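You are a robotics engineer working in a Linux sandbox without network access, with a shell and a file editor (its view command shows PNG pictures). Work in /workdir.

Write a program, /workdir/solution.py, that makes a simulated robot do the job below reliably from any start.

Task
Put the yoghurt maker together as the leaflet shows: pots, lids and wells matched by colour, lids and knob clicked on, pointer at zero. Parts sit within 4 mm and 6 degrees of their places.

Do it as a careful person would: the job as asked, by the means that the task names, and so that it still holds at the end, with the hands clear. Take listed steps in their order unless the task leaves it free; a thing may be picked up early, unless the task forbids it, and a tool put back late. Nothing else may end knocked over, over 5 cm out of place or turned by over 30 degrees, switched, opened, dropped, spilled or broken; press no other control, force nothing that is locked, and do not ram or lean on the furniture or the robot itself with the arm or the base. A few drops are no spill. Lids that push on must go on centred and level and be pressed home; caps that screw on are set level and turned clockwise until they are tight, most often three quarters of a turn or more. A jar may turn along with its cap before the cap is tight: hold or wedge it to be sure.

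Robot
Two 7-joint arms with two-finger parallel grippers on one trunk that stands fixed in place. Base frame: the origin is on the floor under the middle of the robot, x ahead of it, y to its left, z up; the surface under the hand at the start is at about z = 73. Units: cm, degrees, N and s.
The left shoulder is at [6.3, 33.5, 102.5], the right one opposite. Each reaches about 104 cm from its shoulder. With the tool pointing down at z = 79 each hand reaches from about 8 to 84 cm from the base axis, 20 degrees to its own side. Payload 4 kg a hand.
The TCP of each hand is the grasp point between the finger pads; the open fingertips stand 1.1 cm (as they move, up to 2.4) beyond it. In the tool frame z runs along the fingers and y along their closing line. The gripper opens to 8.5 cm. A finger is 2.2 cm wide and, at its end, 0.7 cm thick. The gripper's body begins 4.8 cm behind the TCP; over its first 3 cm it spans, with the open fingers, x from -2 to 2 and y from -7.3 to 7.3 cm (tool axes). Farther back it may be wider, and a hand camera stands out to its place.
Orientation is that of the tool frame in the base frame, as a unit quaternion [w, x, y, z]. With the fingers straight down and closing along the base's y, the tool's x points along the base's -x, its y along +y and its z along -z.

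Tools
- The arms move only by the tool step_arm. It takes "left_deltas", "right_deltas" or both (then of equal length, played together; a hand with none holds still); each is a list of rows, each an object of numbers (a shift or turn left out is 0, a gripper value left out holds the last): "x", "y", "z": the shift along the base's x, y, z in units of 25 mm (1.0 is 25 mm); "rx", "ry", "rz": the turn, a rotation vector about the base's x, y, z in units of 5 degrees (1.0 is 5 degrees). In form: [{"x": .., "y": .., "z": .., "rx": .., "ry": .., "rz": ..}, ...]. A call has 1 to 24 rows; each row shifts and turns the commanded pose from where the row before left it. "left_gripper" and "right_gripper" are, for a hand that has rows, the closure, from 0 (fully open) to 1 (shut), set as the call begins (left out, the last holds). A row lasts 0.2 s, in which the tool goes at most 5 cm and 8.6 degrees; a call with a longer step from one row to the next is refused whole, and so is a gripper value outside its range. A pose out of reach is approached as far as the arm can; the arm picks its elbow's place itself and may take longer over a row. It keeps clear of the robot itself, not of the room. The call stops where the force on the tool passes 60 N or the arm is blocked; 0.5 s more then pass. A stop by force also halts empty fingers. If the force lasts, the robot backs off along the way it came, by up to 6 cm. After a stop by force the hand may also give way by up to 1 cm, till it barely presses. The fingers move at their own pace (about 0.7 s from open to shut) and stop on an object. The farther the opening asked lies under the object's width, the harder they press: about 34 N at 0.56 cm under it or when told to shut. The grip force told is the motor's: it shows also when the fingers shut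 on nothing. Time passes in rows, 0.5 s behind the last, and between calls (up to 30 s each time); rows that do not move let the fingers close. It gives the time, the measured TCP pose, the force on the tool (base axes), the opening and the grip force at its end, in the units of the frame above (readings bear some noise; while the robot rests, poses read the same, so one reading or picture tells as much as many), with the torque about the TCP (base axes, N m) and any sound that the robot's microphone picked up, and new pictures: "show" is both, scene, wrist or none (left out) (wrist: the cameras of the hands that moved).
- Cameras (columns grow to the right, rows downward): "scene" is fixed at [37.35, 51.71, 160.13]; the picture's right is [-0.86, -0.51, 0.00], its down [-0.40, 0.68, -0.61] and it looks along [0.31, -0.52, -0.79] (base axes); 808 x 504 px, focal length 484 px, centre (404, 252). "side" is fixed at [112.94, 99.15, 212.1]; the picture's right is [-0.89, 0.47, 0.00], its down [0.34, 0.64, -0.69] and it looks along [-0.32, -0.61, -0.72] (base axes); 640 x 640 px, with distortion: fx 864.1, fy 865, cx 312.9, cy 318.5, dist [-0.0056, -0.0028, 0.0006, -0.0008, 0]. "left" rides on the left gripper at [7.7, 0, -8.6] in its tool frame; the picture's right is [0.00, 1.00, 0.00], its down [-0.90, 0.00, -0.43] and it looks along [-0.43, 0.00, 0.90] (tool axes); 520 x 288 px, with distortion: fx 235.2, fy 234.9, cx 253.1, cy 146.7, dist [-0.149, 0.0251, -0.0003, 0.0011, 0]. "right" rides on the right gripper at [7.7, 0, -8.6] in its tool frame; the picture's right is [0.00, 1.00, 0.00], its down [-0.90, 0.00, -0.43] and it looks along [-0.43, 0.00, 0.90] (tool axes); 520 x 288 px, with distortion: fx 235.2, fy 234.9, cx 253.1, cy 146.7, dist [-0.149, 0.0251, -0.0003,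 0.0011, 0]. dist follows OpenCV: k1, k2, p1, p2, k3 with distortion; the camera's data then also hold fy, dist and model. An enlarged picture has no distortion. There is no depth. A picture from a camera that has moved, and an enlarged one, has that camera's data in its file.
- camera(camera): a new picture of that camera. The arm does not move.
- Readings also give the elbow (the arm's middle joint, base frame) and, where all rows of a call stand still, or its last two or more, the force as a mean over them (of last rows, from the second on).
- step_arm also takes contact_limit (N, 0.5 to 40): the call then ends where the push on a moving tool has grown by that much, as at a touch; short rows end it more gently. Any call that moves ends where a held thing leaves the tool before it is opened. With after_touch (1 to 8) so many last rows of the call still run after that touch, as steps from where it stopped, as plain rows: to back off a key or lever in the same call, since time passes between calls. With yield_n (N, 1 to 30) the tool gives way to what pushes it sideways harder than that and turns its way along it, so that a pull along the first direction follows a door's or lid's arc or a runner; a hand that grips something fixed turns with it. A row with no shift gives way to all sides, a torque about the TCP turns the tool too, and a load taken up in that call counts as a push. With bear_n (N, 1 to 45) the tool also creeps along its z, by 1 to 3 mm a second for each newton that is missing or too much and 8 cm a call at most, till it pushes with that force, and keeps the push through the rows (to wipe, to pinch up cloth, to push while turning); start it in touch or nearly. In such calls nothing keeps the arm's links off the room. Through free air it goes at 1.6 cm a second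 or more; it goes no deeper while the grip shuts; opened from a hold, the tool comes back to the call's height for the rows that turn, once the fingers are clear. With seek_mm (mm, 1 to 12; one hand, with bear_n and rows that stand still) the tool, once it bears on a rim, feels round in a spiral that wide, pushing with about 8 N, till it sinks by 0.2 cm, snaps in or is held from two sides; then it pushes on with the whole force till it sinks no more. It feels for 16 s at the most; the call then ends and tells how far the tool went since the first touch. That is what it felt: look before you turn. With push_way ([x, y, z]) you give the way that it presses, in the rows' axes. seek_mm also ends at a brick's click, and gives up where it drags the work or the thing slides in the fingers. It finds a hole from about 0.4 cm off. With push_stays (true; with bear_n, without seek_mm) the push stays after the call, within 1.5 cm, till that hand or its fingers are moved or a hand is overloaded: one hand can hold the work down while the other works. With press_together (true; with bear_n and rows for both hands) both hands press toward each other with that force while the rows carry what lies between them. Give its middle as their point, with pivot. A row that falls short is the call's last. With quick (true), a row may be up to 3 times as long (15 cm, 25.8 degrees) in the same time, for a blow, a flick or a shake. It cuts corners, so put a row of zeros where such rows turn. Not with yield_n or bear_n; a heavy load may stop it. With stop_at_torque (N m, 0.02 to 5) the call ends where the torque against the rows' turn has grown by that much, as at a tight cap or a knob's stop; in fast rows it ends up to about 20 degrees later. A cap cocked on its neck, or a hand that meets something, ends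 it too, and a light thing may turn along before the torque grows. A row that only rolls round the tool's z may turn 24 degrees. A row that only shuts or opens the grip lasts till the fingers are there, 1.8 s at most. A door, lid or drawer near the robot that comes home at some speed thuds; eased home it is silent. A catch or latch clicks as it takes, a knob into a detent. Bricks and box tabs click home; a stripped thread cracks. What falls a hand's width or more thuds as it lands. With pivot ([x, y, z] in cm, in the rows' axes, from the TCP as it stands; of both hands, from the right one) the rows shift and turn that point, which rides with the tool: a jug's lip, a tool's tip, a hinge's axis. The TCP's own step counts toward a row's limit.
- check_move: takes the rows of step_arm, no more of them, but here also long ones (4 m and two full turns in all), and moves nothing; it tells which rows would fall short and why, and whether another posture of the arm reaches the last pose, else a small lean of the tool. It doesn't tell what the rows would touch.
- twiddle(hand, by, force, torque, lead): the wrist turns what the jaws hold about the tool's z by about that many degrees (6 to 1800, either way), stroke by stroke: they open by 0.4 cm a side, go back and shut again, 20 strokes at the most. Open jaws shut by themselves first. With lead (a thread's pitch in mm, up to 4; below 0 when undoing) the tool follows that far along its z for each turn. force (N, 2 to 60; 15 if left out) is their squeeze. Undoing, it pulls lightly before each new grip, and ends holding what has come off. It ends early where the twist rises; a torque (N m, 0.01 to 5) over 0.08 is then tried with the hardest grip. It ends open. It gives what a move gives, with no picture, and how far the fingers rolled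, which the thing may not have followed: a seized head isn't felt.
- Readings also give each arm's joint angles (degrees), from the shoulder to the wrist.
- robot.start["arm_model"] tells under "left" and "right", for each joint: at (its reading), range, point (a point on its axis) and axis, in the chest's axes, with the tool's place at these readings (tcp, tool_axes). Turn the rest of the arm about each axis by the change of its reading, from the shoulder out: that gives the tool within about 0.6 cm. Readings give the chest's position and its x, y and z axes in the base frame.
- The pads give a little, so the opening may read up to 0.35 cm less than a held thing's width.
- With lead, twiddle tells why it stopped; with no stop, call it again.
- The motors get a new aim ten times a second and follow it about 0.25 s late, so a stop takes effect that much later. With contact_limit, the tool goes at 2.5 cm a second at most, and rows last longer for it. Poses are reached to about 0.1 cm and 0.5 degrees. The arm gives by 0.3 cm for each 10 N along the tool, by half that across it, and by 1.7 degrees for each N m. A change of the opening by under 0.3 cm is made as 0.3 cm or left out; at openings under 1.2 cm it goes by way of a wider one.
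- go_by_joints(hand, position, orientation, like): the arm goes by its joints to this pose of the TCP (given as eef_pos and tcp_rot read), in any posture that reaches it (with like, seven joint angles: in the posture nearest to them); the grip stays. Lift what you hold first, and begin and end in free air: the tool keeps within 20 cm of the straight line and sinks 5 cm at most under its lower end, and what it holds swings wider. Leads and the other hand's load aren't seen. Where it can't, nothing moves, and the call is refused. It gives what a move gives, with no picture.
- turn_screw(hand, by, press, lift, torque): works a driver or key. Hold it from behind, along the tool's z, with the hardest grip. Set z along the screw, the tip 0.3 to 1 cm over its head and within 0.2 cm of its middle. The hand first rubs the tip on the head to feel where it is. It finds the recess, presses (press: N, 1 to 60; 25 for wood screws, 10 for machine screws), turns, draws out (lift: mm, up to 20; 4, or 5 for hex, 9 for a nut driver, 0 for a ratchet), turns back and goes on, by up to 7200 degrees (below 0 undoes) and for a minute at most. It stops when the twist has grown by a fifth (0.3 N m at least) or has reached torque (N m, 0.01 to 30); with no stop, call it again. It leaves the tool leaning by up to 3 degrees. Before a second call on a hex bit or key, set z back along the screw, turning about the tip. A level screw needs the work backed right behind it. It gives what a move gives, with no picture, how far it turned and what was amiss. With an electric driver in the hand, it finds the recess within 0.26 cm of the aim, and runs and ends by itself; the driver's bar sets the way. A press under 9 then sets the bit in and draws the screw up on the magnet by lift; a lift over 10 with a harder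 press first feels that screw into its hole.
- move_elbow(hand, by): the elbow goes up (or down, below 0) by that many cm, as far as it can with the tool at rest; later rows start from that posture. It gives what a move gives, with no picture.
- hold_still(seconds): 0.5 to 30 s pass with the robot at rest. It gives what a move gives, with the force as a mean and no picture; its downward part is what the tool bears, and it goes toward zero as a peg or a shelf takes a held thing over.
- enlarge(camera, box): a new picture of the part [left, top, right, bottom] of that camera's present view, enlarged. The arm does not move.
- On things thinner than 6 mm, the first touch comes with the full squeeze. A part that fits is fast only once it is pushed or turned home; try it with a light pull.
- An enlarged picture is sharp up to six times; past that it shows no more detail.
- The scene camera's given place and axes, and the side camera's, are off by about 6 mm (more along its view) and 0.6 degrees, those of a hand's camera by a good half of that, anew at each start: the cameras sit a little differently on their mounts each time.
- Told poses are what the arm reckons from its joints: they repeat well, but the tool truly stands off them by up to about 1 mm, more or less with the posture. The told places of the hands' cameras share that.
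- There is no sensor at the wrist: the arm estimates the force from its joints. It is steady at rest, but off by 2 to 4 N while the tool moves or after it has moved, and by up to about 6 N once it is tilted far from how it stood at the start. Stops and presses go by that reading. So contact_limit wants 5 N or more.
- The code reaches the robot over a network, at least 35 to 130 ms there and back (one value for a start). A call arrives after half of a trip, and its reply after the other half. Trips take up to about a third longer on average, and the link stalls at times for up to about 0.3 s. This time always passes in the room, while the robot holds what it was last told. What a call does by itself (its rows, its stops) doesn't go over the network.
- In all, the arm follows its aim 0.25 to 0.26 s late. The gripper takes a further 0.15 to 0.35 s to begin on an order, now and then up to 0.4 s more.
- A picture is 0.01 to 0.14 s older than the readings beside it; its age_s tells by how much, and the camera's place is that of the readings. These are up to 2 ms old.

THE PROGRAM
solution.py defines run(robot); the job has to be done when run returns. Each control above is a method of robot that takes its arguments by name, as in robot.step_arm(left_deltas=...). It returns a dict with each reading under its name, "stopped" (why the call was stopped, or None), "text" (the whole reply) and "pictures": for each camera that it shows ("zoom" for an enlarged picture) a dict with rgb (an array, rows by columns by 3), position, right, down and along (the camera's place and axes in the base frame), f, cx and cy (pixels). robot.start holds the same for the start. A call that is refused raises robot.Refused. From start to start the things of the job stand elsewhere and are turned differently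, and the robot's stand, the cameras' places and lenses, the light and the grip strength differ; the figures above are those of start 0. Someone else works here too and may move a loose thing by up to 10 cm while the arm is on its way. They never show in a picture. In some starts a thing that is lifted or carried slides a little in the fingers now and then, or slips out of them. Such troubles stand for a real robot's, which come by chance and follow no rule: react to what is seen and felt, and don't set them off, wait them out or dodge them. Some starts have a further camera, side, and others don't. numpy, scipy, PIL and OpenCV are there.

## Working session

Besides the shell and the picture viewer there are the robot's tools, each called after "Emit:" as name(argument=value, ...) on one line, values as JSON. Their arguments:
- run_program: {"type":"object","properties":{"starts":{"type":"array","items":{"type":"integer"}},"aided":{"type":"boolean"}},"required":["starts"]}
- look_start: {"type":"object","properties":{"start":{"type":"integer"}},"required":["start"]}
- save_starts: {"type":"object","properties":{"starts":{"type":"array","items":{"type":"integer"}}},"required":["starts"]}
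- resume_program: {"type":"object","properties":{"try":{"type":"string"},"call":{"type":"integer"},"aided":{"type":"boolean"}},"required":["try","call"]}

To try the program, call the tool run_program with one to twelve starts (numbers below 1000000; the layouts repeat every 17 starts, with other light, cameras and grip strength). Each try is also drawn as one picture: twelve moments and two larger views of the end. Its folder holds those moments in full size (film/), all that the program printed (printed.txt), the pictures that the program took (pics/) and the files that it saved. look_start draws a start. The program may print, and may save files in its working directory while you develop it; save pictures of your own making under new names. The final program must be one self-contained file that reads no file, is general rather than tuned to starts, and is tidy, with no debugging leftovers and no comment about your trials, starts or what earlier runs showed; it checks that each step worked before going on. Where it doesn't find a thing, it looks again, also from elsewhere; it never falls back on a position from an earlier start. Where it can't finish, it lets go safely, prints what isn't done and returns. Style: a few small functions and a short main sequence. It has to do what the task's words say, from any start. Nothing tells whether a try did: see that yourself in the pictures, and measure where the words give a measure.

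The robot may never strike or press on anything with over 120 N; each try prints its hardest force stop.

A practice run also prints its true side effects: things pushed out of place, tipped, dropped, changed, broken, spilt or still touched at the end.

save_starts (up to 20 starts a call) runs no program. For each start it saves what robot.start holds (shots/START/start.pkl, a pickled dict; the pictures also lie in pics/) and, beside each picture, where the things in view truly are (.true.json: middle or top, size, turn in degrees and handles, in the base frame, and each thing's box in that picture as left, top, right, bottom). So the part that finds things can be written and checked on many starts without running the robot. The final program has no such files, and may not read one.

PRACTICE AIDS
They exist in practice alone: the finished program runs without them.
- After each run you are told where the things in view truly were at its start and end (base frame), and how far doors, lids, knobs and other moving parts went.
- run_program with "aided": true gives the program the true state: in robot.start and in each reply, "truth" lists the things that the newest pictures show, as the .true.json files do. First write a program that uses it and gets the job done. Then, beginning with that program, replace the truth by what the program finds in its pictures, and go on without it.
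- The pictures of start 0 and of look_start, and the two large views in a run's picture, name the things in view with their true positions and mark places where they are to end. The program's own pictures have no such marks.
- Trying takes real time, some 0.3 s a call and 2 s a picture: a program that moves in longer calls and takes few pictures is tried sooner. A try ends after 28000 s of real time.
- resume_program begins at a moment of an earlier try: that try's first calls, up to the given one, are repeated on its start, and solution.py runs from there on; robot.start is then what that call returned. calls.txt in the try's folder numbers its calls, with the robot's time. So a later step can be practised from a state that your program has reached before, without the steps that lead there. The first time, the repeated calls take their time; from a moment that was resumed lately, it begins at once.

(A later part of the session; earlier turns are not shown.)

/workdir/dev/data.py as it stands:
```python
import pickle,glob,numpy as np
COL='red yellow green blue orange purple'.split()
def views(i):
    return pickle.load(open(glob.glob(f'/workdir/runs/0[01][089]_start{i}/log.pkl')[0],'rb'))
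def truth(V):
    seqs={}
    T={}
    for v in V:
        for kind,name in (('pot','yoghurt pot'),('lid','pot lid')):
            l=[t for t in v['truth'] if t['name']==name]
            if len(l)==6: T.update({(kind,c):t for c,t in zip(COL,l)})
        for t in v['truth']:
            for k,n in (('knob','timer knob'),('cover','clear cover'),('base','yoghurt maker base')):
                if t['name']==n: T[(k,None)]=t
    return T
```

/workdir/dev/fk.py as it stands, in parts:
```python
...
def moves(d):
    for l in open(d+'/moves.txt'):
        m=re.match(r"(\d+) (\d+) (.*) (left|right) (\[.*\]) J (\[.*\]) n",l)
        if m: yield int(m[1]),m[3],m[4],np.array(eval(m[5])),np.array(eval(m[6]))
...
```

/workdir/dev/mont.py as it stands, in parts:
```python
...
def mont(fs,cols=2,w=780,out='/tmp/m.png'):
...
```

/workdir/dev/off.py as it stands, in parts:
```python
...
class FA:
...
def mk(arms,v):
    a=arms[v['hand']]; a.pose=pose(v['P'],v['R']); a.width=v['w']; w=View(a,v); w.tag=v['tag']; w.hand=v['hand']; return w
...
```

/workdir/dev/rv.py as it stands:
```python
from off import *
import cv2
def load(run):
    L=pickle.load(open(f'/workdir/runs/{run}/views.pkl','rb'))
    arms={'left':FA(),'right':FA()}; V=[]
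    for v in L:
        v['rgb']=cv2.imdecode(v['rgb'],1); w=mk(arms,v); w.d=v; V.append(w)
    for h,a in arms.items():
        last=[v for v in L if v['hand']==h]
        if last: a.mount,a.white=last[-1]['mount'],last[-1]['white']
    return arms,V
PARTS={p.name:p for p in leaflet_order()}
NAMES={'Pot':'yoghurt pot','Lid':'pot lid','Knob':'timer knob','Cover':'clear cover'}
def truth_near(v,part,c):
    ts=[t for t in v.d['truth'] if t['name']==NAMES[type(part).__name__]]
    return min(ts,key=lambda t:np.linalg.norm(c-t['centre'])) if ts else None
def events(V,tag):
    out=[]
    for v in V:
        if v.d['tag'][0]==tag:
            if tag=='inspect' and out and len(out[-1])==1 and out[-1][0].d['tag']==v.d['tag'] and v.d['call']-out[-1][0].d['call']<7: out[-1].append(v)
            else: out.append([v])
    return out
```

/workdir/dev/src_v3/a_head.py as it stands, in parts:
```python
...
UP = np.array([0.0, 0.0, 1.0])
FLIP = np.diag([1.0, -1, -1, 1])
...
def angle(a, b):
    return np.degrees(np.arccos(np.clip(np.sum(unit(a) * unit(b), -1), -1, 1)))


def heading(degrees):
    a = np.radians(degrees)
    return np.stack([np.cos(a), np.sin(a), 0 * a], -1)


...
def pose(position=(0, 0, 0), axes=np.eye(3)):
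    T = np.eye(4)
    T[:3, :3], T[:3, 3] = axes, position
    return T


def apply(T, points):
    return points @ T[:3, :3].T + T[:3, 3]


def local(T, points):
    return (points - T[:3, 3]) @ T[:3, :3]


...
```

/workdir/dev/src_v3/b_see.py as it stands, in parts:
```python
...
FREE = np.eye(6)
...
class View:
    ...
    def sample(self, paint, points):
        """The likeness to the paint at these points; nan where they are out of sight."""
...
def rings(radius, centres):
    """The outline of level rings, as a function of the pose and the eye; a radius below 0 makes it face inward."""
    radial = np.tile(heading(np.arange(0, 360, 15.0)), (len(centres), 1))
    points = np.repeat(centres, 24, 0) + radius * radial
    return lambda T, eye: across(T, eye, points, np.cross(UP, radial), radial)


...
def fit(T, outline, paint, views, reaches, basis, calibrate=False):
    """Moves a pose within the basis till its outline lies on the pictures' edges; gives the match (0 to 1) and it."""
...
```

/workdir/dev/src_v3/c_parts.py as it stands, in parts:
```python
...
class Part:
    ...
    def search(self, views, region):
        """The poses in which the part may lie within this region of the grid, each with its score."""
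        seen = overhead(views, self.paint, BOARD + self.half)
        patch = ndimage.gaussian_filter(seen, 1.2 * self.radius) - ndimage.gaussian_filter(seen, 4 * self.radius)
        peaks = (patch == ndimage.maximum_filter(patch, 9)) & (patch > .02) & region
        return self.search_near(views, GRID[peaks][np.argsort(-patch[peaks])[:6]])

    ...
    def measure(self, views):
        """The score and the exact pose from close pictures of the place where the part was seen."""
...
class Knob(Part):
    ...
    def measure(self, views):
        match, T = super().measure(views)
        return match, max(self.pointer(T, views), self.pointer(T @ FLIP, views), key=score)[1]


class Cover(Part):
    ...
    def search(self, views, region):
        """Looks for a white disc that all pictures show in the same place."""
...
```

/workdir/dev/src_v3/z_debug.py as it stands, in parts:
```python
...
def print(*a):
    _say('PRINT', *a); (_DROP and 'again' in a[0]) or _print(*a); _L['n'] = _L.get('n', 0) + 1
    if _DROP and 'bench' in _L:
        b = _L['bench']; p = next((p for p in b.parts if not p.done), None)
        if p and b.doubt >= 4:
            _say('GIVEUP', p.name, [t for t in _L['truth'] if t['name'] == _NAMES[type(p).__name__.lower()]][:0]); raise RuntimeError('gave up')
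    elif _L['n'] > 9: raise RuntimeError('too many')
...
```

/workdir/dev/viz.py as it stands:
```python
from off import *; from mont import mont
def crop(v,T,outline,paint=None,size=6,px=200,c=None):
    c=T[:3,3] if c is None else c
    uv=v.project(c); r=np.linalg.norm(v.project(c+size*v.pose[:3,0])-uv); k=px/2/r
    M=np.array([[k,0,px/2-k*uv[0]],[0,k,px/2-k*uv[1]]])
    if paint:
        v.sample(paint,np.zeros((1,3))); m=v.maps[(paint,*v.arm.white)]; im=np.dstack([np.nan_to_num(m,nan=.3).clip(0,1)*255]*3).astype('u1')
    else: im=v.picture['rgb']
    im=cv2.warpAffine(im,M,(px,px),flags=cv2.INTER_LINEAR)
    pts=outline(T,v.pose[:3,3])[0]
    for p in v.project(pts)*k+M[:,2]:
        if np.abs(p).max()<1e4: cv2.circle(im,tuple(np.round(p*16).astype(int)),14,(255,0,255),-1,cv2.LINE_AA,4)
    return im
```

```bash
cd /workdir; python dev/lg.py 025 | cut -c1-200; python dev/fk.py 025
```

```text
== 025_start51 [442   788] PRINT The yoghurt maker is put together.
[ 56   104] pick green pot RAISED Setback('it has moved') best 0.16
[112   199] plan yellow pot right ASIDE lean [0.0, -0.0] yaw -90
[124   230] set_aside yellow pot [-19.88, -52.97, -4.83] clicked False best 0.00
[129   238] plan yellow pot right ASIDE lean [-35.0, -21.0] yaw 31
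[142   272] set_aside yellow pot [-1.76, -49.14, -4.03] clicked False best 0.00
   seeks 0 snaps 7
== 025_start52 [388   658] PRINT The yoghurt maker is put together.
[335   568] press_home blue lid [0.06, -0.06, 0.04] clicked True best 0.00
   seeks 0 snaps 7
== 025_start53 [372   625] PRINT The yoghurt maker is put together.
   seeks 1 snaps 7
== 025_start54 [452   755] PRINT The yoghurt maker is put together.
[199   348]       right {} [60.78, -34.78, 88.7] w 0.69 F [2.0, 2.0, -2.0] [] the held thing left the tool; the comman
[199   348] seat purple pot RAISED Setback('it slipped out of the fingers') best 0.00
[375   635] pick knob RAISED Setback('it has moved') best 0.15
   seeks 0 snaps 7
== 025_start55 [489   801] PRINT The yoghurt maker is put together.
[173   295] press_home yellow lid [0.09, -0.08, 0.42] clicked True best 0.00
[301   497] press_home purple lid [0.01, 0.1, 0.08] clicked True best 0.00
[338   556] press_home orange lid [0.01, 0.11, 0.02] clicked True best 0.00
[353   578] pick blue lid RAISED Setback('it has moved') best 0.06
[413   661] press_home blue lid [0.12, 0.04, 0.28] clicked True best 0.00
[425   679] plan knob right ASIDE lean [9.0, 0.0] yaw 0
[437   708] set_aside knob [-0.45, -19.49, -2.59] clicked False best 0.00
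   seeks 1 snaps 7
== 025_start56 [425   744] PRINT The yoghurt maker is put together.
[147   275] press_home green lid [0.16, 0.2, 0.41] clicked True best 0.00
[188   340] press_home yellow lid [0.24, -0.13, 0.28] clicked False best 0.00
   seeks 2 snaps 7
== 025_start57 [367   649] PRINT The yoghurt maker is put together.
   seeks 1 snaps 7
== 025_start58 [439   764] PRINT The yoghurt maker is put together.
[346   586] press_home blue lid [0.05, 0.02, 0.06] clicked True best 0.00
[356   598] plan knob left ASIDE lean [-1.0, 0.0] yaw -1
[368   626] set_aside knob [-0.53, -13.49, -2.16] clicked False best 0.00
[373   633] plan knob left ASIDE lean [34.0, 20.0] yaw 30
[386   668] set_aside knob [-0.36, -13.63, -2.62] clicked False best 0.00
[392   677] inspect knob at [46.5, -15.8, 75.4] tilt 0 seat  best 0.41
   seeks 2 snaps 7
== 025_start59 [526   945] PRINT The yoghurt maker is put together.
[ 50    95] plan green pot right ASIDE lean [10.0, -1.0] yaw -8
[ 62   124] set_aside green pot [-9.82, -45.0, -4.87] clicked False best 0.00
[ 67   130] plan green pot right ASIDE lean [-37.0, -22.0] yaw -150
[ 74   147] pick green pot at [52.6, -47.7, 75.6] tilt 93 w 5.13 shift [0.15, -0.28] best 0.33
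[ 81   167] set_aside green pot [-19.89, -44.95, -4.09] clicked False best 0.00
[140   272]       right {} [66.57, -26.62, 89.94] w 0.16 F [0.0, -1.0, 0.0] [] the held thing left the tool; the comman
[140   272] seat red pot RAISED Setback('it slipped out of the fingers') best 0.00
[273   491] plan purple pot right ASIDE lean [10.0, -1.0] yaw -3
[285   520] set_aside purple pot [-8.11, -15.08, -3.38] clicked False best 0.00
[291   529] plan purple pot right ASIDE lean [21.0, -36.0] yaw 120
[304   561] set_aside purple pot [-8.11, 28.99, -2.7] clicked False best 0.00
[454   810] press_home blue lid [0.07, -0.08, 0.23] clicked True best 0.00
[465   826] plan knob right ASIDE lean [39.0, 0.0] yaw 1
[477   856] set_aside knob [-0.45, -19.46, -2.72] clicked False best 0.00
   seeks 0 snaps 7
== 025_start60 [452   782] PRINT The yoghurt maker is put together.
[127   236] pick green lid RAISED Setback('it has moved') best 0.10
[186   339] press_home green lid [0.04, 0.16, 0.11] clicked True best 0.00
[245   435] press_home red lid [0.02, 0.12, 0.09] clicked True best 0.00
[396   688] press_home blue lid [0.04, 0.12, 0.14] clicked True best 0.00
[408   703] inspect knob at [35.8, 5.5, 75.4] tilt 0 seat  best 0.40
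[439   759]       right {} [42.19, 27.77, 95.4] w 3.17 F [-1.0, 1.0, -3.0] [] the arm was blocked (hand on the other a
   seeks 0 snaps 7
== 025_start61 [374   642] PRINT The yoghurt maker is put together.
   seeks 0 snaps 7
== 025_start62 [469   827] PRINT The yoghurt maker is put together.
[ 72   133] plan yellow pot right ASIDE lean [-0.0, -0.0] yaw -94
[ 84   164] set_aside yellow pot [-15.86, -52.85, -4.89] clicked False best 0.00
[ 89   171] plan yellow pot right ASIDE lean [-36.0, -21.0] yaw 30
[101   202] set_aside yellow pot [18.12, -26.9, -4.11] clicked False best 0.00
[136   261]       right {} [64.79, -29.0, 89.99] w 2.96 F [0.0, 1.0, -0.0] [] the held thing left the tool; the comman
[136   261] seat red pot RAISED Setback('it slipped out of the fingers') best 0.00
[266   482] press_home red lid [0.06, -0.03, 0.15] clicked True best 0.00
   seeks 1 snaps 7
025_start51 elbow-wall 14@146 wrist-wall 11@146 lat 17@2 J2min 14@1 J5 -58@42 J6 22@40 101@136 J7 -134@2
025_start52 elbow-wall 6@2 wrist-wall 11@258 lat -20@2 J2min 11@368 J5 62@20 J6 28@146 87@2 J7 136@2
025_start53 elbow-wall 24@210 wrist-wall 12@189 lat -13@228 J2min 12@274 J5 46@274 J6 29@332 94@366 J7 -149@2
025_start54 elbow-wall 11@189 wrist-wall 12@70 lat -18@19 J2min 8@430 J5 60@19 J6 25@145 90@449 J7 139@2
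025_start55 elbow-wall 15@95 wrist-wall 11@205 lat -16@19 J2min 14@25 J5 65@19 J6 28@17 93@433 J7 141@2
025_start56 elbow-wall 7@2 wrist-wall 10@232 lat -16@19 J2min 12@405 J5 66@19 J6 26@17 89@403 J7 152@2
025_start57 elbow-wall 12@137 wrist-wall 12@70 lat -16@19 J2min 10@345 J5 54@19 J6 27@144 88@364 J7 148@2
025_start58 elbow-wall 6@2 wrist-wall 10@266 lat -20@2 J2min 11@417 J5 62@20 J6 24@361 88@419 J7 138@2
025_start59 elbow-wall 10@60 wrist-wall 7@62 lat -13@401 J2min 7@85 J5 -49@269 J6 25@60 106@76 J7 -152@2
025_start60 elbow-wall 19@98 wrist-wall 13@254 lat -15@41 J2min 10@449 J5 -54@41 J6 25@166 94@447 J7 -143@2
025_start61 elbow-wall 10@2 wrist-wall 8@257 lat -15@19 J2min 14@51 J5 69@19 J6 24@17 88@2 J7 145@2
025_start62 elbow-wall 14@82 wrist-wall 8@71 lat 13@2 J2min 8@446 J5 -42@271 J6 26@85 89@2 J7 -147@2
```

```bash
cd /workdir && grep -n "" runs/025_start60/log.txt | tail -22 | cut -c1-240; awk '$1>=420 && $1<=446' runs/025_start60/moves.txt | cut -c1-200; grep -n "blocked" runs/0[12]*/log.txt | cut -c1-220; sed -n 436,442p runs/025_start60/calls.txt | cut -c1-500
```

```text
96:[383   668]       right {'bear_n': 28} [49.73, -1.28, 83.8] w 5.63 F [-1.0, -2.0, 21.0] [] 
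97:[385   671] seat blue lid [0.3, 0.2, -1.27] clicked False best 0.00 cpu 0.0
98:[391   678] inspect blue lid at [49.5, -1.3, 83.6] tilt 0 seat [0.04, 0.12, 0.14] best 0.55 cpu 0.5
99:[394   686]       right {'contact_limit': 8} [49.46, -1.28, 86.77] w 0.0 F [0.0, -1.0, 2.0] [] the force on the tool changed by as much
100:[395   687]       right {'bear_n': 30} [49.49, -1.3, 86.59] w 0.0 F [-8.0, -7.0, 30.0] ['heard: snap'] 
101:[396   688] press_home blue lid [0.04, 0.12, 0.14] clicked True best 0.00 cpu 0.1
102:[402   695] inspect blue lid at [49.5, -1.3, 83.5] tilt 0 seat [0.01, 0.08, 0.01] best 0.55 cpu 0.5
103:[408   703] inspect knob at [35.8, 5.5, 75.4] tilt 0 seat  best 0.40 cpu 0.4
104:[408   703] plan knob right direct lean [-0.0, 0.0] yaw 105 cpu 0.6
105:[414   716] pick knob at [35.8, 5.5, 75.4] tilt 0 w 2.97 shift [0.01, -0.0] best 0.64 cpu 0.1
106:[418   727]       right {'contact_limit': 8} [42.0, -16.91, 79.93] w 2.97 F [0.0, -0.0, 3.0] [] the force on the tool changed by as much
107:[419   728]       right {'bear_n': 25} [42.03, -16.9, 79.81] w 2.97 F [-2.0, -3.0, 25.0] ['heard: snap'] 
108:[421   732] seat knob [0.12, -0.0, -0.1] clicked True best 0.00 cpu 0.0
109:[428   741] inspect knob at [41.8, -16.9, 78.0] tilt 0 seat [-0.06, 0.01, -0.07] best 0.63 cpu 0.6
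110:[432   747] inspect cover at [42.5, 28.4, 79.6] tilt 0 seat  best 0.89 cpu 0.8
111:[432   747] plan cover right direct lean [5.0, 9.0] yaw 60 cpu 0.3
112:[438   757] pick cover at [42.5, 28.4, 79.6] tilt 0 w 3.17 shift [0.02, 0.01] best 0.81 cpu 0.1
113:[439   759]       right {} [42.19, 27.77, 95.4] w 3.17 F [-1.0, 1.0, -3.0] [] the arm was blocked (hand on the other a
114:[443   769]       right {'contact_limit': 8} [53.36, -9.54, 88.53] w 3.17 F [0.0, 1.0, -1.0] [] the force on the tool changed by as much
115:[445   772] seat cover [0.05, 0.02, -0.12] clicked False best 0.00 cpu 0.0
116:[450   778] inspect cover at [53.3, -9.3, 82.1] tilt 0 seat [-0.05, 0.12, -0.17] best 0.85 cpu 0.9
117:[452   782] PRINT The yoghurt maker is put together.
420 730 ('seat', 'knob') right [42.03, -16.9, 79.81] J [32.3, 33.2, 11.6, 116.3, -12.2, 31.0, 18.2] n 1
421 732 ('seat', 'knob') right [41.89, -16.96, 87.91] J [34.7, 23.7, 14.4, 111.6, -7.9, 45.3, 14.3] n 5
422 733 ('inspect', 'knob') right [41.92, -16.91, 88.91] J [34.9, 22.8, 14.5, 110.8, -7.5, 47.1, 13.9] n 2
423 734 ('inspect', 'knob') right [37.03, -12.51, 92.49] J [86.5, 21.5, 43.4, 116.7, 13.6, 46.4, -29.9] n 5
424 move_elbow right [79.3, 19.9, 33.5, 116.4, 18.6, 47.7, -35.3]
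425 738 ('inspect', 'knob') right [37.04, -12.52, 92.5] J [79.3, 19.9, 33.5, 116.4, 18.6, 47.7, -35.3] n 1
427 741 ('inspect', 'knob') right [41.08, -26.03, 91.21] J [-12.4, 21.8, 6.8, 120.6, -45.0, 56.4, 75.3] n 8
429 744 ('inspect', 'cover') right [46.64, 17.77, 105.16] J [37.1, 41.4, -3.8, 51.9, -24.9, 78.5, 22.7] n 12
431 747 ('inspect', 'cover') right [31.62, 26.61, 105.21] J [85.3, 40.4, 15.9, 53.7, 15.0, 75.5, -16.8] n 7
433 750 ('pick', 'cover') right [42.43, 28.21, 89.05] J [60.0, 56.4, 2.5, 44.9, -2.4, 68.8, 1.9] n 6
434 751 ('pick', 'cover') right [42.41, 28.21, 89.1] J [60.0, 56.4, 2.5, 45.0, -2.4, 68.8, 1.9] n 1
435 752 ('pick', 'cover') right [42.42, 28.25, 90.12] J [60.0, 56.1, 2.5, 43.7, -2.4, 70.3, 1.9] n 3
437 755 ('pick', 'cover') right [42.41, 28.26, 85.87] J [59.9, 57.9, 2.3, 47.8, -2.3, 64.5, 1.9] n 10
438 757 ('pick', 'cover') right [42.43, 28.23, 85.91] J [59.7, 57.8, 2.1, 47.9, -2.4, 64.3, 2.1] n 1
439 759 ('seat', 'cover') right [42.19, 27.77, 95.4] J [59.5, 58.5, 2.1, 28.3, -2.0, 86.9, 1.5] n 7
440 762 ('seat', 'cover') right [53.34, -9.64, 99.16] J [21.1, 26.7, -2.3, 82.8, -5.6, 62.8, 40.7] n 10
441 766 ('seat', 'cover') right [53.35, -9.45, 91.58] J [21.3, 31.3, -1.6, 90.1, -7.6, 51.2, 43.7] n 17
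442 767 ('seat', 'cover') right [53.29, -9.58, 91.74] J [21.9, 31.0, -1.1, 90.3, -7.1, 51.1, 42.9] n 2
443 769 ('seat', 'cover') right [53.36, -9.54, 88.53] J [21.5, 33.6, -1.7, 92.6, -7.3, 46.3, 43.5] n 11
444 771 ('seat', 'cover') right [53.35, -9.54, 88.54] J [21.3, 33.3, -1.8, 93.2, -7.4, 45.5, 43.7] n 1
445 772 ('seat', 'cover') right [53.3, -9.57, 89.06] J [21.3, 32.8, -1.8, 92.9, -7.4, 46.3, 43.5] n 2
446 774 ('inspect', 'cover') right [48.32, -1.67, 108.68] J [56.8, 33.6, 16.6, 57.5, 13.0, 93.7, -14.9] n 9
runs/012_start3/log.txt:13:[142   194]       right {} [33.01, -39.36, 109.5] w 8.51 F [-2.0, -1.0, 0.0] [] stopped in row 4 (right hand): the arm was blocked (upper arm on something outside); the commanded pose is now
runs/012_start3/log.txt:14:[143   196]       right {} [35.8, -39.08, 107.16] w 8.51 F [-0.0, -0.0, 1.0] [] stopped in row 5 (right hand): the arm was blocked (upper arm on something outside); the commanded pose is now
runs/012_start3/log.txt:18:[196   267]       right {} [40.97, -22.4, 105.38] w 8.51 F [-0.0, -0.0, 1.0] [] stopped in row 9 (right hand): the arm was blocked; the commanded pose is now the measured one
runs/012_start3/log.txt:19:[197   268]       right {} [40.41, -23.03, 105.75] w 8.51 F [-1.0, 0.0, 0.0] [] stopped in row 2 (right hand): the arm was blocked; the commanded pose is now the measured one
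runs/012_start3/log.txt:20:[198   269]       right {} [39.66, -23.96, 106.18] w 8.51 F [-1.0, -1.0, 1.0] [] stopped in row 2 (right hand): the arm was blocked (upper arm on something outside); the commanded pose is now
runs/012_start3/log.txt:24:[200   271]       right {} [39.5, -24.9, 106.14] w 8.51 F [-1.0, -1.0, 1.0] [] stopped in row 2 (right hand): the arm was blocked (upper arm on something outside); the commanded pose is now
runs/012_start3/log.txt:25:[201   272]       right {} [39.57, -25.25, 106.14] w 8.51 F [-0.0, -0.0, 1.0] [] stopped in row 2 (right hand): the arm was blocked; the commanded pose is now the measured one
runs/012_start3/log.txt:26:[202   273]       right {} [39.35, -25.84, 106.15] w 8.51 F [-1.0, -0.0, 2.0] [] stopped in row 2 (right hand): the arm was blocked (upper arm on something outside); the commanded pose is now
runs/012_start3/log.txt:30:[204   275]       right {} [39.09, -26.31, 106.2] w 8.51 F [-0.0, -1.0, 2.0] [] stopped in row 2 (right hand): the arm was blocked (upper arm on something outside); the commanded pose is now
runs/012_start3/log.txt:31:[205   275]       right {} [38.85, -26.63, 106.22] w 8.51 F [-0.0, -1.0, 1.0] [] stopped in row 2 (right hand): the arm was blocked; the commanded pose is now the measured one
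runs/012_start3/log.txt:32:[206   276]       right {} [38.58, -27.22, 106.24] w 8.51 F [-0.0, -0.0, 1.0] [] stopped in row 2 (right hand): the arm was blocked; the commanded pose is now the measured one
runs/012_start3/log.txt:36:[208   278]       right {} [38.28, -28.02, 106.31] w 8.51 F [-1.0, 1.0, -0.0] [] stopped in row 3 (right hand): the arm was blocked; the commanded pose is now the measured one
runs/012_start3/log.txt:37:[209   279]       right {} [38.09, -28.47, 106.27] w 8.51 F [-1.0, 0.0, -0.0] [] stopped in row 2 (right hand): the arm was blocked; the commanded pose is now the measured one
runs/012_start3/log.txt:38:[210   280]       right {} [37.94, -28.84, 106.34] w 8.51 F [-1.0, 0.0, 0.0] [] stopped in row 2 (right hand): the arm was blocked (upper arm on something outside); the commanded pose is now
runs/012_start3/log.txt:42:[212   282]       right {} [37.85, -29.42, 106.24] w 8.51 F [-1.0, 1.0, 0.0] [] stopped in row 2 (right hand): the arm was blocked; the commanded pose is now the measured one
runs/012_start3/log.txt:43:[213   283]       right {} [37.61, -32.19, 106.25] w 8.51 F [-0.0, 0.0, 1.0] [] stopped in row 4 (right hand): the arm was blocked (upper arm on something outside); the commanded pose is now
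runs/012_start3/log.txt:44:[214   284]       right {} [37.31, -34.19, 106.13] w 8.51 F [-1.0, 1.0, 1.0] [] stopped in row 3 (right hand): the arm was blocked (upper arm on something outside); the commanded pose is now
runs/012_start3/log.txt:48:[236   312]       right {} [41.69, -21.52, 104.98] w 8.51 F [-0.0, -1.0, 1.0] [] stopped in row 9 (right hand): the arm was blocked; the commanded pose is now the measured one
runs/012_start3/log.txt:49:[237   313]       right {} [41.23, -22.01, 105.25] w 8.51 F [-0.0, -0.0, 1.0] [] stopped in row 2 (right hand): the arm was blocked; the commanded pose is now the measured one
runs/012_start3/log.txt:50:[238   314]       right {} [40.75, -22.32, 105.43] w 8.51 F [0.0, 0.0, 1.0] [] stopped in row 2 (right hand): the arm was blocked; the commanded pose is now the measured one
runs/012_start3/log.txt:54:[240   316]       right {} [40.47, -22.4, 105.5] w 8.51 F [0.0, -0.0, 0.0] [] stopped in row 2 (right hand): the arm was blocked; the commanded pose is now the measured one
runs/012_start3/log.txt:55:[241   317]       right {} [39.64, -23.39, 105.53] w 8.51 F [-1.0, -1.0, 1.0] [] stopped in row 2 (right hand): the arm was blocked (upper arm on something outside); the commanded pose is now
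runs/012_start3/log.txt:56:[242   318]       right {} [39.38, -23.67, 105.53] w 8.51 F [-0.0, -0.0, 1.0] [] stopped in row 2 (right hand): the arm was blocked (upper arm on something outside); the commanded pose is now
runs/012_start3/log.txt:60:[243   319]       right {} [38.9, -24.24, 105.87] w 8.51 F [-0.0, 0.0, 0.0] [] stopped in row 2 (right hand): the arm was blocked; the commanded pose is now the measured one
runs/015_start25/log.txt:72:[283   484]       right {} [64.37, -41.36, 91.16] w 8.47 F [3.0, 3.0, 2.0] [] the arm was blocked (upper arm on someth
runs/015_start25/log.txt:73:[284   485]       right {} [64.31, -41.29, 91.22] w 8.47 F [0.0, 1.0, -1.0] [] the arm was blocked (upper arm on someth
runs/015_start25/log.txt:74:[285   486]       right {} [64.34, -41.2, 91.37] w 8.47 F [-1.0, 1.0, -1.0] [] the arm was blocked (upper arm on someth
runs/015_start25/log.txt:97:[402   692]       right {} [44.93, -35.04, 97.62] w 8.51 F [1.0, -2.0, 0.0] [] the arm was blocked (upper arm on someth
runs/015_start25/log.txt:98:[403   694]       right {} [44.98, -33.61, 97.0] w 8.51 F [0.0, -2.0, 0.0] [] the arm was blocked (upper arm on someth
runs/015_start25/log.txt:99:[404   695]       right {} [44.91, -33.08, 96.32] w 8.51 F [1.0, -3.0, 2.0] [] the arm was blocked (upper arm on someth
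runs/015_start25/log.txt:102:[420   714]       right {} [45.02, -41.34, 103.22] w 8.51 F [3.0, -2.0, -2.0] [] the arm was blocked (upper arm on someth
runs/015_start25/log.txt:104:[436   747]       right {} [44.23, -36.55, 97.29] w 8.51 F [2.0, -1.0, -2.0] [] the arm was blocked (upper arm on someth
runs/015_start25/log.txt:105:[437   749]       right {} [44.17, -35.25, 96.93] w 8.51 F [2.0, -3.0, -0.0] [] the arm was blocked (upper arm on someth
runs/015_start25/log.txt:106:[438   751]       right {} [44.11, -34.74, 96.53] w 8.51 F [2.0, -2.0, 1.0] [] the arm was blocked (upper arm on someth
runs/015_start25/log.txt:109:[454   768]       right {} [45.22, -40.86, 103.03] w 8.51 F [3.0, 0.0, 0.0] [] the arm was blocked (upper arm on someth
runs/015_start25/log.txt:111:[470   801]       right {} [43.59, -38.08, 97.6] w 8.51 F [2.0, -2.0, 1.0] [] the arm was blocked (upper arm on someth
runs/015_start25/log.txt:112:[471   803]       right {} [43.41, -36.44, 96.99] w 8.51 F [1.0, -3.0, 0.0] [] the arm was blocked (upper arm on someth
runs/015_start25/log.txt:113:[472   805]       right {} [43.31, -34.95, 96.67] w 8.51 F [1.0, -3.0, 1.0] [] the arm was blocked (upper arm on someth
runs/015_start25/log.txt:116:[487   821]       right {} [45.05, -41.36, 103.09] w 8.51 F [2.0, 0.0, -1.0] [] the arm was blocked (upper arm on someth
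runs/015_start25/log.txt:120:[508   865]       right {} [44.83, -36.86, 98.63] w 8.51 F [3.0, -3.0, 1.0] [] the arm was blocked (upper arm on someth
runs/015_start25/log.txt:121:[509   867]       right {} [44.89, -35.7, 98.74] w 8.51 F [3.0, -0.0, 0.0] [] the arm was blocked (upper arm on someth
runs/015_start25/log.txt:122:[510   869]       right {} [44.88, -34.41, 98.42] w 8.51 F [2.0, -3.0, 1.0] [] the arm was blocked (upper arm on someth
runs/015_start25/log.txt:125:[525   884]       right {} [44.94, -41.69, 103.1] w 8.51 F [3.0, 1.0, 0.0] [] the arm was blocked (upper arm on someth
runs/015_start25/log.txt:129:[546   933]       right {} [44.91, -34.98, 97.68] w 8.51 F [3.0, -3.0, 1.0] [] the arm was blocked (upper arm on someth
runs/015_start25/log.txt:130:[547   935]       right {} [44.95, -33.34, 96.99] w 8.51 F [1.0, -2.0, 2.0] [] the arm was blocked (upper arm on someth
runs/015_start25/log.txt:131:[548   937]       right {} [44.98, -32.24, 96.44] w 8.51 F [2.0, -3.0, 0.0] [] the arm was blocked (upper arm on someth
runs/015_start25/log.txt:134:[564   957]       right {} [45.1, -40.93, 103.2] w 8.51 F [3.0, -1.0, 1.0] [] the arm was blocked (upper arm on someth
runs/015_start25/log.txt:138:[585  1001]       right {} [44.94, -37.37, 100.83] w 8.51 F [2.0, -3.0, -0.0] [] the arm was blocked (upper arm on someth
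runs/015_start25/log.txt:139:[586  1002]       right {} [44.83, -35.48, 101.12] w 8.51 F [1.0, -3.0, 0.0] [] the arm was blocked (upper arm on someth
runs/015_start25/log.txt:140:[587  1004]       right {} [44.9, -33.43, 101.5] w 8.51 F [4.0, -1.0, 1.0] [] the arm was blocked (upper arm on someth
runs/025_start60/log.txt:113:[439   759]       right {} [42.19, 27.77, 95.4] w 3.17 F [-1.0, 1.0, -3.0] [] the arm was blocked (hand on the other a
436 752.2 s enlarge
437 754.9 s step_arm
438 756.6 s step_arm
439 759.1 s step_arm
440 761.7 s step_arm
441 765.7 s step_arm
442 766.8 s step_arm
```

```bash
cd /workdir && grep -B9 -A1 "press_home" runs/025_start55/log.txt runs/025_start56/log.txt | cut -d: -f2- | cut -c1-190 | sed 's/^runs[^ ]*txt-//' | grep -v "plan\|pick" 
```

```text
 25} [67.49, 5.46, 85.21] w 5.68 F [-8.0, 4.0, 23.0] [] 
 28} [67.6, 5.35, 84.5] w 5.64 F [-5.0, 2.0, 22.0] [] 
[160   276] seat yellow lid [0.35, -0.26, -0.74] clicked False best 0.00 cpu 0.0
[166   282] inspect yellow lid at [67.4, 5.5, 83.9] tilt 12 seat [0.09, -0.08, 0.42] best 0.50 cpu 0.4
 8} [68.17, 4.68, 87.14] w 0.0 F [-2.0, -1.0, 1.0] [] the force on the tool changed by as much
 30} [68.29, 4.63, 87.03] w 0.0 F [-9.0, 1.0, 28.0] [] 
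 40} [68.39, 4.57, 87.0] w 0.0 F [-12.0, 3.0, 39.0] [] 
 40} [68.41, 4.57, 86.99] w 0.0 F [-11.0, 2.0, 39.0] [] 
 snap'] 
[173   295] press_home yellow lid [0.09, -0.08, 0.42] clicked True best 0.00 cpu 0.1
[179   302] inspect yellow lid at [67.3, 5.6, 83.4] tilt 0 seat [0.02, 0.05, -0.1] best 0.56 cpu 0.5
--
 8} [59.45, -2.5, 85.15] w 5.68 F [-1.0, -1.0, 0.0] [] the force on the tool changed by as much
 25} [59.61, -2.4, 84.56] w 5.68 F [-4.0, -4.0, 19.0] [] 
 28} [59.74, -2.29, 83.23] w 5.64 F [-3.0, -2.0, 18.0] [] 
[290   481] seat purple lid [0.3, 0.21, -1.8] clicked False best 0.00 cpu 0.0
[296   487] inspect purple lid at [59.5, -2.3, 83.6] tilt 0 seat [0.01, 0.1, 0.08] best 0.52 cpu 0.5
 8} [59.52, -2.34, 86.77] w 0.0 F [0.0, -0.0, 2.0] [] the force on the tool changed by as much
 30} [59.58, -2.36, 86.6] w 0.0 F [-8.0, -6.0, 28.0] ['heard: snap'] 
[301   497] press_home purple lid [0.01, 0.1, 0.08] clicked True best 0.00 cpu 0.1
[307   504] inspect purple lid at [59.5, -2.4, 83.5] tilt 0 seat [0.01, 0.08, -0.04] best 0.54 cpu 0.4
--
 8} [59.65, 5.56, 85.74] w 5.68 F [-2.0, -0.0, 1.0] [] the force on the tool changed by as much
 25} [59.73, 5.46, 85.41] w 5.68 F [-6.0, 2.0, 23.0] [] 
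 28} [59.77, 5.42, 85.2] w 5.68 F [-7.0, 1.0, 27.0] [] 
[327   540] seat orange lid [0.29, -0.15, -0.07] clicked False best 0.00 cpu 0.0
[333   546] inspect orange lid at [59.5, 5.7, 83.5] tilt 0 seat [0.01, 0.11, 0.02] best 0.55 cpu 0.4
 8} [59.61, 5.68, 86.73] w 0.0 F [-1.0, 1.0, -0.0] [] the force on the tool changed by as much
 30} [59.63, 5.63, 86.55] w 0.0 F [-8.0, 5.0, 29.0] ['heard: snap'] 
[338   556] press_home orange lid [0.01, 0.11, 0.02] clicked True best 0.00 cpu 0.1
[344   562] inspect orange lid at [59.6, 5.6, 83.4] tilt 0 seat [0.04, 0.05, -0.08] best 0.59 cpu 0.3
--
 8} [59.65, 13.56, 85.93] w 5.68 F [-1.0, -2.0, 0.0] [] the force on the tool changed by as much
 10} [59.68, 13.53, 85.49] w 5.68 F [-2.0, 1.0, 9.0] [] 
 25} [59.71, 13.51, 85.45] w 5.68 F [-8.0, 3.0, 24.0] [] 
 28} [59.76, 13.48, 85.16] w 5.68 F [-8.0, 4.0, 28.0] [] 
[402   644] seat blue lid [0.24, -0.07, 0.03] clicked False best 0.00 cpu 0.0
[408   651] inspect blue lid at [59.6, 13.6, 83.8] tilt 0 seat [0.12, 0.04, 0.28] best 0.48 cpu 0.5
 8} [59.72, 13.56, 87.11] w 0.0 F [-2.0, -2.0, 0.0] [] the force on the tool changed by as much
 30} [59.74, 13.5, 86.57] w 0.0 F [-8.0, 1.0, 27.0] ['heard: snap'] 
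[413   661] press_home blue lid [0.12, 0.04, 0.28] clicked True best 0.00 cpu 0.1
[419   668] inspect blue lid at [59.6, 13.6, 83.4] tilt 0 seat [0.08, 0.09, -0.07] best 0.51 cpu 0.5
--
 8} [67.39, 2.6, 85.7] w 5.66 F [-0.0, -1.0, -0.0] [] the force on the tool changed by as much
 25} [67.43, 2.64, 85.67] w 5.66 F [-6.0, -5.0, 23.0] [] 
 28} [67.45, 2.67, 85.54] w 5.66 F [-8.0, -7.0, 28.0] [] 
[135   254] seat green lid [0.19, 0.16, 0.27] clicked False best 0.00 cpu 0.0
[141   261] inspect green lid at [67.5, 2.8, 83.9] tilt 11 seat [0.16, 0.2, 0.41] best 0.59 cpu 0.3
 8} [68.24, 3.05, 87.16] w 0.0 F [1.0, -1.0, 0.0] [] the force on the tool changed by as much
 30} [68.37, 3.03, 86.83] w 0.0 F [-7.0, 3.0, 27.0] ['heard: snap'] 
[147   275] press_home green lid [0.16, 0.2, 0.41] clicked True best 0.00 cpu 0.0
[154   284] inspect green lid at [67.4, 2.6, 83.4] tilt 0 seat [0.02, 0.02, -0.06] best 0.45 cpu 0.5
--
 10} [67.41, 10.63, 85.73] w 5.66 F [-0.0, 0.0, 9.0] [] 
 25} [67.46, 10.57, 85.72] w 5.66 F [-7.0, 3.0, 25.0] [] 
 28} [67.49, 10.55, 85.59] w 5.66 F [-7.0, 3.0, 26.0] [] 
[175   320] seat yellow lid [0.26, -0.15, 0.29] clicked False best 0.00 cpu 0.0
[181   327] inspect yellow lid at [67.6, 10.5, 83.8] tilt 0 seat [0.24, -0.13, 0.28] best 0.44 cpu 0.6
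 8} [67.55, 10.42, 87.5] w 0.0 F [-0.0, 0.0, 2.0] [] the force on the tool changed by as much
 30} [67.7, 10.36, 87.38] w 0.0 F [-7.0, 3.0, 28.0] [] 
 40} [67.79, 10.3, 87.36] w 0.0 F [-9.0, 3.0, 40.0] [] 
 40} [67.82, 10.28, 87.35] w 0.0 F [-10.0, 3.0, 40.0] [] 
[188   340] press_home yellow lid [0.24, -0.13, 0.28] clicked False best 0.00 cpu 0.1
```

```bash
cd /workdir && cat dev/off.py | head -30; cat > dev/cross.py <<'E'
import sys,re,glob,numpy as np
for d in sorted(sum([glob.glob(f'/workdir/runs/{a}*') for a in sys.argv[1:]],[])):
    best=(99,); last={}
    for l in open(d+'/moves.txt'):
        m=re.search(r"^(\d+) \d+ (.*) (left|right) (\[.*?\]) J",l)
        if not m: continue
        h=m.group(3); p=np.array(eval(m.group(4))); o=last.get('left' if h=='right' else 'right')
        if o is not None and h in last:
            for t in np.linspace(0,1,8):
                q=last[h]*(1-t)+p*t; best=min(best,(round(float(np.linalg.norm((q-o)[:2])),1),m.group(1),m.group(2),h,np.round(q).tolist(),np.round(o).tolist()))
        last[h]=p
    if best[0]<27: print(d.split('/')[-1],best)
E
python dev/cross.py 022 024 025
```

```text
import sys,pickle,importlib,types,glob; sys.path.insert(0,'/workdir/dev')
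import numpy as np
from data import views as rawviews
S=types.ModuleType('S'); 
src=''.join(open(f).read() for f in sorted(glob.glob('/workdir/src/[a-y]_*.py')))
open('/tmp/S.py','w').write(src); sys.path.insert(0,'/tmp'); import S; from S import *
TRUTH=pickle.load(open('/workdir/dev/truth.pkl','rb'))
class FA:
    def __init__(s): s.mount=np.eye(4); s.white=np.ones(3)
def mk(arms,v):
    a=arms[v['hand']]; a.pose=pose(v['P'],v['R']); a.width=v['w']; w=View(a,v); w.tag=v['tag']; w.hand=v['hand']; return w
def prep(i):
    arms={'left':FA(),'right':FA()}; V=[mk(arms,v) for v in rawviews(i)]
    B=np.array(TRUTH[i][('base',None)]['centre'])+[2.3,0,2.3]; res=[]
    for h,a in arms.items():
        m,match=calibrate(a,pose(B+[.3,.3,0]),[v for v in V if v.hand==h and v.tag in('survey','base')]); res.append((m[:3,3]-B,bearing(m[:3,0]),match,a.mount[:3,3]))
    return arms,V,res
def tcentre(i,k):
    t=TRUTH[i][k]; c=np.array(t['centre'])
    return c+[0,0,4.4] if k[0]=='cover' else c
022_start37 (17.1, '162', "('pick', 'red lid')", 'right', [44.0, 25.0, 89.0], [45.0, 42.0, 103.0])
022_start38 (24.2, '421', "('inspect', 'knob')", 'left', [43.0, -18.0, 89.0], [45.0, -42.0, 103.0])
022_start41 (16.6, '163', "('inspect', 'red lid')", 'right', [40.0, 26.0, 89.0], [45.0, 42.0, 103.0])
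022_start42 (15.6, '168', "('inspect', 'red pot')", 'left', [53.0, -28.0, 91.0], [45.0, -42.0, 103.0])
022_start44 (21.8, '120', "('inspect', 'green lid')", 'left', [48.0, -20.0, 89.0], [45.0, -42.0, 103.0])
022_start46 (25.3, '255', "('pick', 'red lid')", 'right', [43.0, 17.0, 89.0], [45.0, 42.0, 103.0])
022_start47 (18.9, '156', "('pick', 'green lid')", 'left', [45.0, -23.0, 89.0], [45.0, -42.0, 103.0])
024_start35 (9.2, '379', "('inspect', 'purple lid')", 'left', [42.0, -33.0, 89.0], [45.0, -42.0, 103.0])
024_start36 (20.6, '304', "('inspect', 'yellow lid')", 'left', [41.0, -22.0, 93.0], [45.0, -42.0, 103.0])
024_start39 (13.5, '114', "('inspect', 'yellow pot')", 'left', [50.0, -29.0, 91.0], [45.0, -42.0, 103.0])
024_start40 (14.9, '414', "('inspect', 'purple lid')", 'left', [37.0, -29.0, 89.0], [45.0, -42.0, 103.0])
024_start43 (12.6, '370', "('inspect', 'blue pot')", 'left', [44.0, -29.0, 92.0], [45.0, -42.0, 103.0])
024_start45 (23.8, '46', "('inspect', 'green pot')", 'left', [53.0, -19.0, 92.0], [45.0, -42.0, 103.0])
024_start49 (14.4, '208', "('pick', 'red pot')", 'left', [52.0, -29.0, 89.0], [45.0, -42.0, 103.0])
024_start50 (11.5, '114', "('inspect', 'yellow pot')", 'left', [42.0, -31.0, 91.0], [45.0, -42.0, 103.0])
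025_start52 (17.3, '164', "('inspect', 'red lid')", 'right', [41.0, 25.0, 89.0], [45.0, 42.0, 103.0])
025_start53 (15.6, '355', "('pick', 'cover')", 'right', [45.0, 26.0, 90.0], [45.0, 42.0, 103.0])
025_start54 (17.2, '172', "('seat', 'red lid')", 'right', [44.0, 25.0, 87.0], [45.0, 42.0, 103.0])
025_start55 (26.1, '269', "('inspect', 'blue pot')", 'right', [51.0, 16.0, 94.0], [45.0, 42.0, 103.0])
025_start56 (12.5, '302', "('inspect', 'purple lid')", 'left', [43.0, -29.0, 89.0], [45.0, -42.0, 103.0])
025_start57 (16.4, '325', "('pick', 'knob')", 'right', [34.0, 30.0, 82.0], [45.0, 42.0, 103.0])
025_start58 (17.8, '170', "('inspect', 'red lid')", 'right', [42.0, 25.0, 89.0], [45.0, 42.0, 103.0])
025_start59 (15.6, '316', "('pick', 'purple pot')", 'right', [46.0, 26.0, 80.0], [45.0, 42.0, 103.0])
025_start60 (10.2, '159', "('inspect', 'green lid')", 'left', [40.0, -33.0, 89.0], [45.0, -42.0, 103.0])
025_start61 (23.3, '118', "('inspect', 'green lid')", 'left', [49.0, -19.0, 89.0], [45.0, -42.0, 103.0])
025_start62 (21.4, '241', "('pick', 'red lid')", 'right', [41.0, 21.0, 89.0], [45.0, 42.0, 103.0])
```

```bash
cd /workdir/dev && cat > lidset.py <<'E'
# collect close views of lids with their fitted pose and true tilt
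from rv import *
import glob,os,re
out=[]
for d in sorted(glob.glob('/workdir/runs/02[245]_*')):
    run=os.path.basename(d); arms,V=load(run)
    for ev in events(V,'inspect'):
        name=ev[0].d['tag'][1]
        if 'lid' not in name or len(ev)<2: continue
        part=PARTS[name]; part.pose=ev[0].d['poses'][name]
        match,T=part.measure(ev)
        if match<.3: continue
        t=truth_near(ev[-1],part,T[:3,3])
        out.append((run,ev[0].d['call'],name,match,T,t['tilt'] if t else 0,[ (v.d['hand'],{k:x for k,x in v.d.items() if k not in('truth','poses')}) for v in ev]))
pickle.dump(out,open('/tmp/lids.pkl','wb')); print(len(out),sum(o[5]>90 for o in out))
E
time OMP_NUM_THREADS=1 python lidset.py
```

```text
359 21
real	2m22.530s
user	2m20.937s
sys	0m2.607s
```

```bash
cd /workdir/dev && cat > lidface.py <<'E'
from rv import *
from viz import crop; from mont import mont
D=pickle.load(open('/tmp/lids.pkl','rb'))
def views(o):
    a=FA(); vs=[]
    for h,d in o[6]:
        a.mount,a.white=d['mount'],d['white']; vs.append(mk({h:a},d))
    return vs
def m1(T,vs,r=2.55):
    vs=[v for v in vs if angle(local(T,v.pose[:3,3]),-UP)<76]
    return fit(T,rings(r,[-.7*UP]),'any',vs,(.15,),FREE[:0])[0] if vs else np.nan
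def m2(T,vs,lo=1.2,hi=2.55):
    vs=[v for v in vs if angle(local(T,v.pose[:3,3]),-UP)<76]
    if not vs: return np.nan
    pts=apply(T,heading(np.arange(0,360,10.))[:,None]*np.linspace(lo,hi,14)[:,None]-.7*UP)
    L=np.array([v.sample('any',pts).sum(-1) for v in vs])
    g=np.abs(L[...,2:]-L[...,:-2]).max(-1)/np.nanmean(L)
    return np.nanmedian(g)
if __name__=='__main__':
    R=[]
    for o in D:
        vs=views(o); T=o[4]@FLIP
        R.append((o[5]>90,m1(T,vs,2.45),m1(T,vs,2.55),m2(T,vs),m2(T,vs,1.2,2.4),m2(T,vs,1.5,2.65)))
    R=np.array(R); np.set_printoptions(precision=3,suppress=True,linewidth=200)
    for k in range(1,R.shape[1]): print(k,'top',np.nanpercentile(R[R[:,0]==0,k],[50,90]),np.sort(R[R[:,0]==0,k])[-6:],'open',np.sort(R[R[:,0]==1,k])[:8])
    idx=[i for i in np.argsort(-R[:,3]) if R[i,0]==0][:6]+[i for i in np.argsort(R[:,3]) if R[i,0]==1][:6]
    ims=[]
    for i in idx:
        print(D[i][:4],D[i][5],R[i])
        for v in views(D[i]): ims.append(crop(v,D[i][4],rings(2.55,[.7*UP]),size=4,px=190))
    mont(ims,8,190)
E
OMP_NUM_THREADS=1 python lidface.py
```

```text
1 top [0.015 0.027] [0.042 0.043 0.044 0.067 0.102 0.118] open [0.161 0.176 0.204 0.223 0.263 0.274 0.276 0.283]
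2 top [0.    0.005] [0.102 0.103 0.105 0.124 0.14  0.148] open [0.122 0.138 0.231 0.238 0.249 0.329 0.338 0.346]
3 top [0.014 0.022] [0.028 0.028 0.029 0.031 0.031 0.032] open [0.265 0.3   0.3   0.301 0.302 0.306 0.317 0.321]
4 top [0.013 0.021] [0.028 0.028 0.029 0.029 0.03  0.031] open [0.097 0.1   0.125 0.131 0.144 0.144 0.149 0.153]
5 top [0.015 0.023] [0.031 0.032 0.032 0.032 0.032 0.033] open [0.311 0.314 0.316 0.316 0.325 0.354 0.356 0.361]
('022_start41', 115, 'green lid', 0.5417070981300116) 0 [0.    0.016 0.001 0.032 0.03  0.032]
('022_start46', 137, 'green lid', 0.44862166366168577) 16 [0.    0.118 0.08  0.031 0.031 0.032]
('022_start41', 134, 'green lid', 0.45034993332312634) 0 [0.    0.023 0.004 0.031 0.029 0.031]
('024_start35', 378, 'purple lid', 0.5263009836933402) 0 [0.    0.029 0.    0.029 0.029 0.028]
('022_start46', 117, 'green lid', 0.5515175820356351) 0 [0.    0.023 0.103 0.028 0.028 0.03 ]
('022_start46', 366, 'purple lid', 0.4372770863807426) 0 [0.    0.027 0.124 0.028 0.028 0.03 ]
('024_start50', 473, 'green lid', 0.35378827788947187) 180 [1.    0.388 0.338 0.265 0.153 0.361]
('024_start50', 263, 'green lid', 0.4994368892934483) 180 [1.    0.466 0.455 0.3   0.097 0.374]
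('024_start39', 232, 'green lid', 0.6778828949988615) 152 [1.    0.613 0.601 0.3   0.131 0.378]
('024_start50', 292, 'green lid', 0.4414092845296619) 180 [1.    0.274 0.453 0.301 0.125 0.395]
('024_start50', 243, 'green lid', 0.44061512122601987) 180 [1.    0.399 0.442 0.302 0.1   0.382]
('024_start50', 196, 'green lid', 0.43165206064974004) 142 [1.    0.276 0.231 0.306 0.215 0.325]
```

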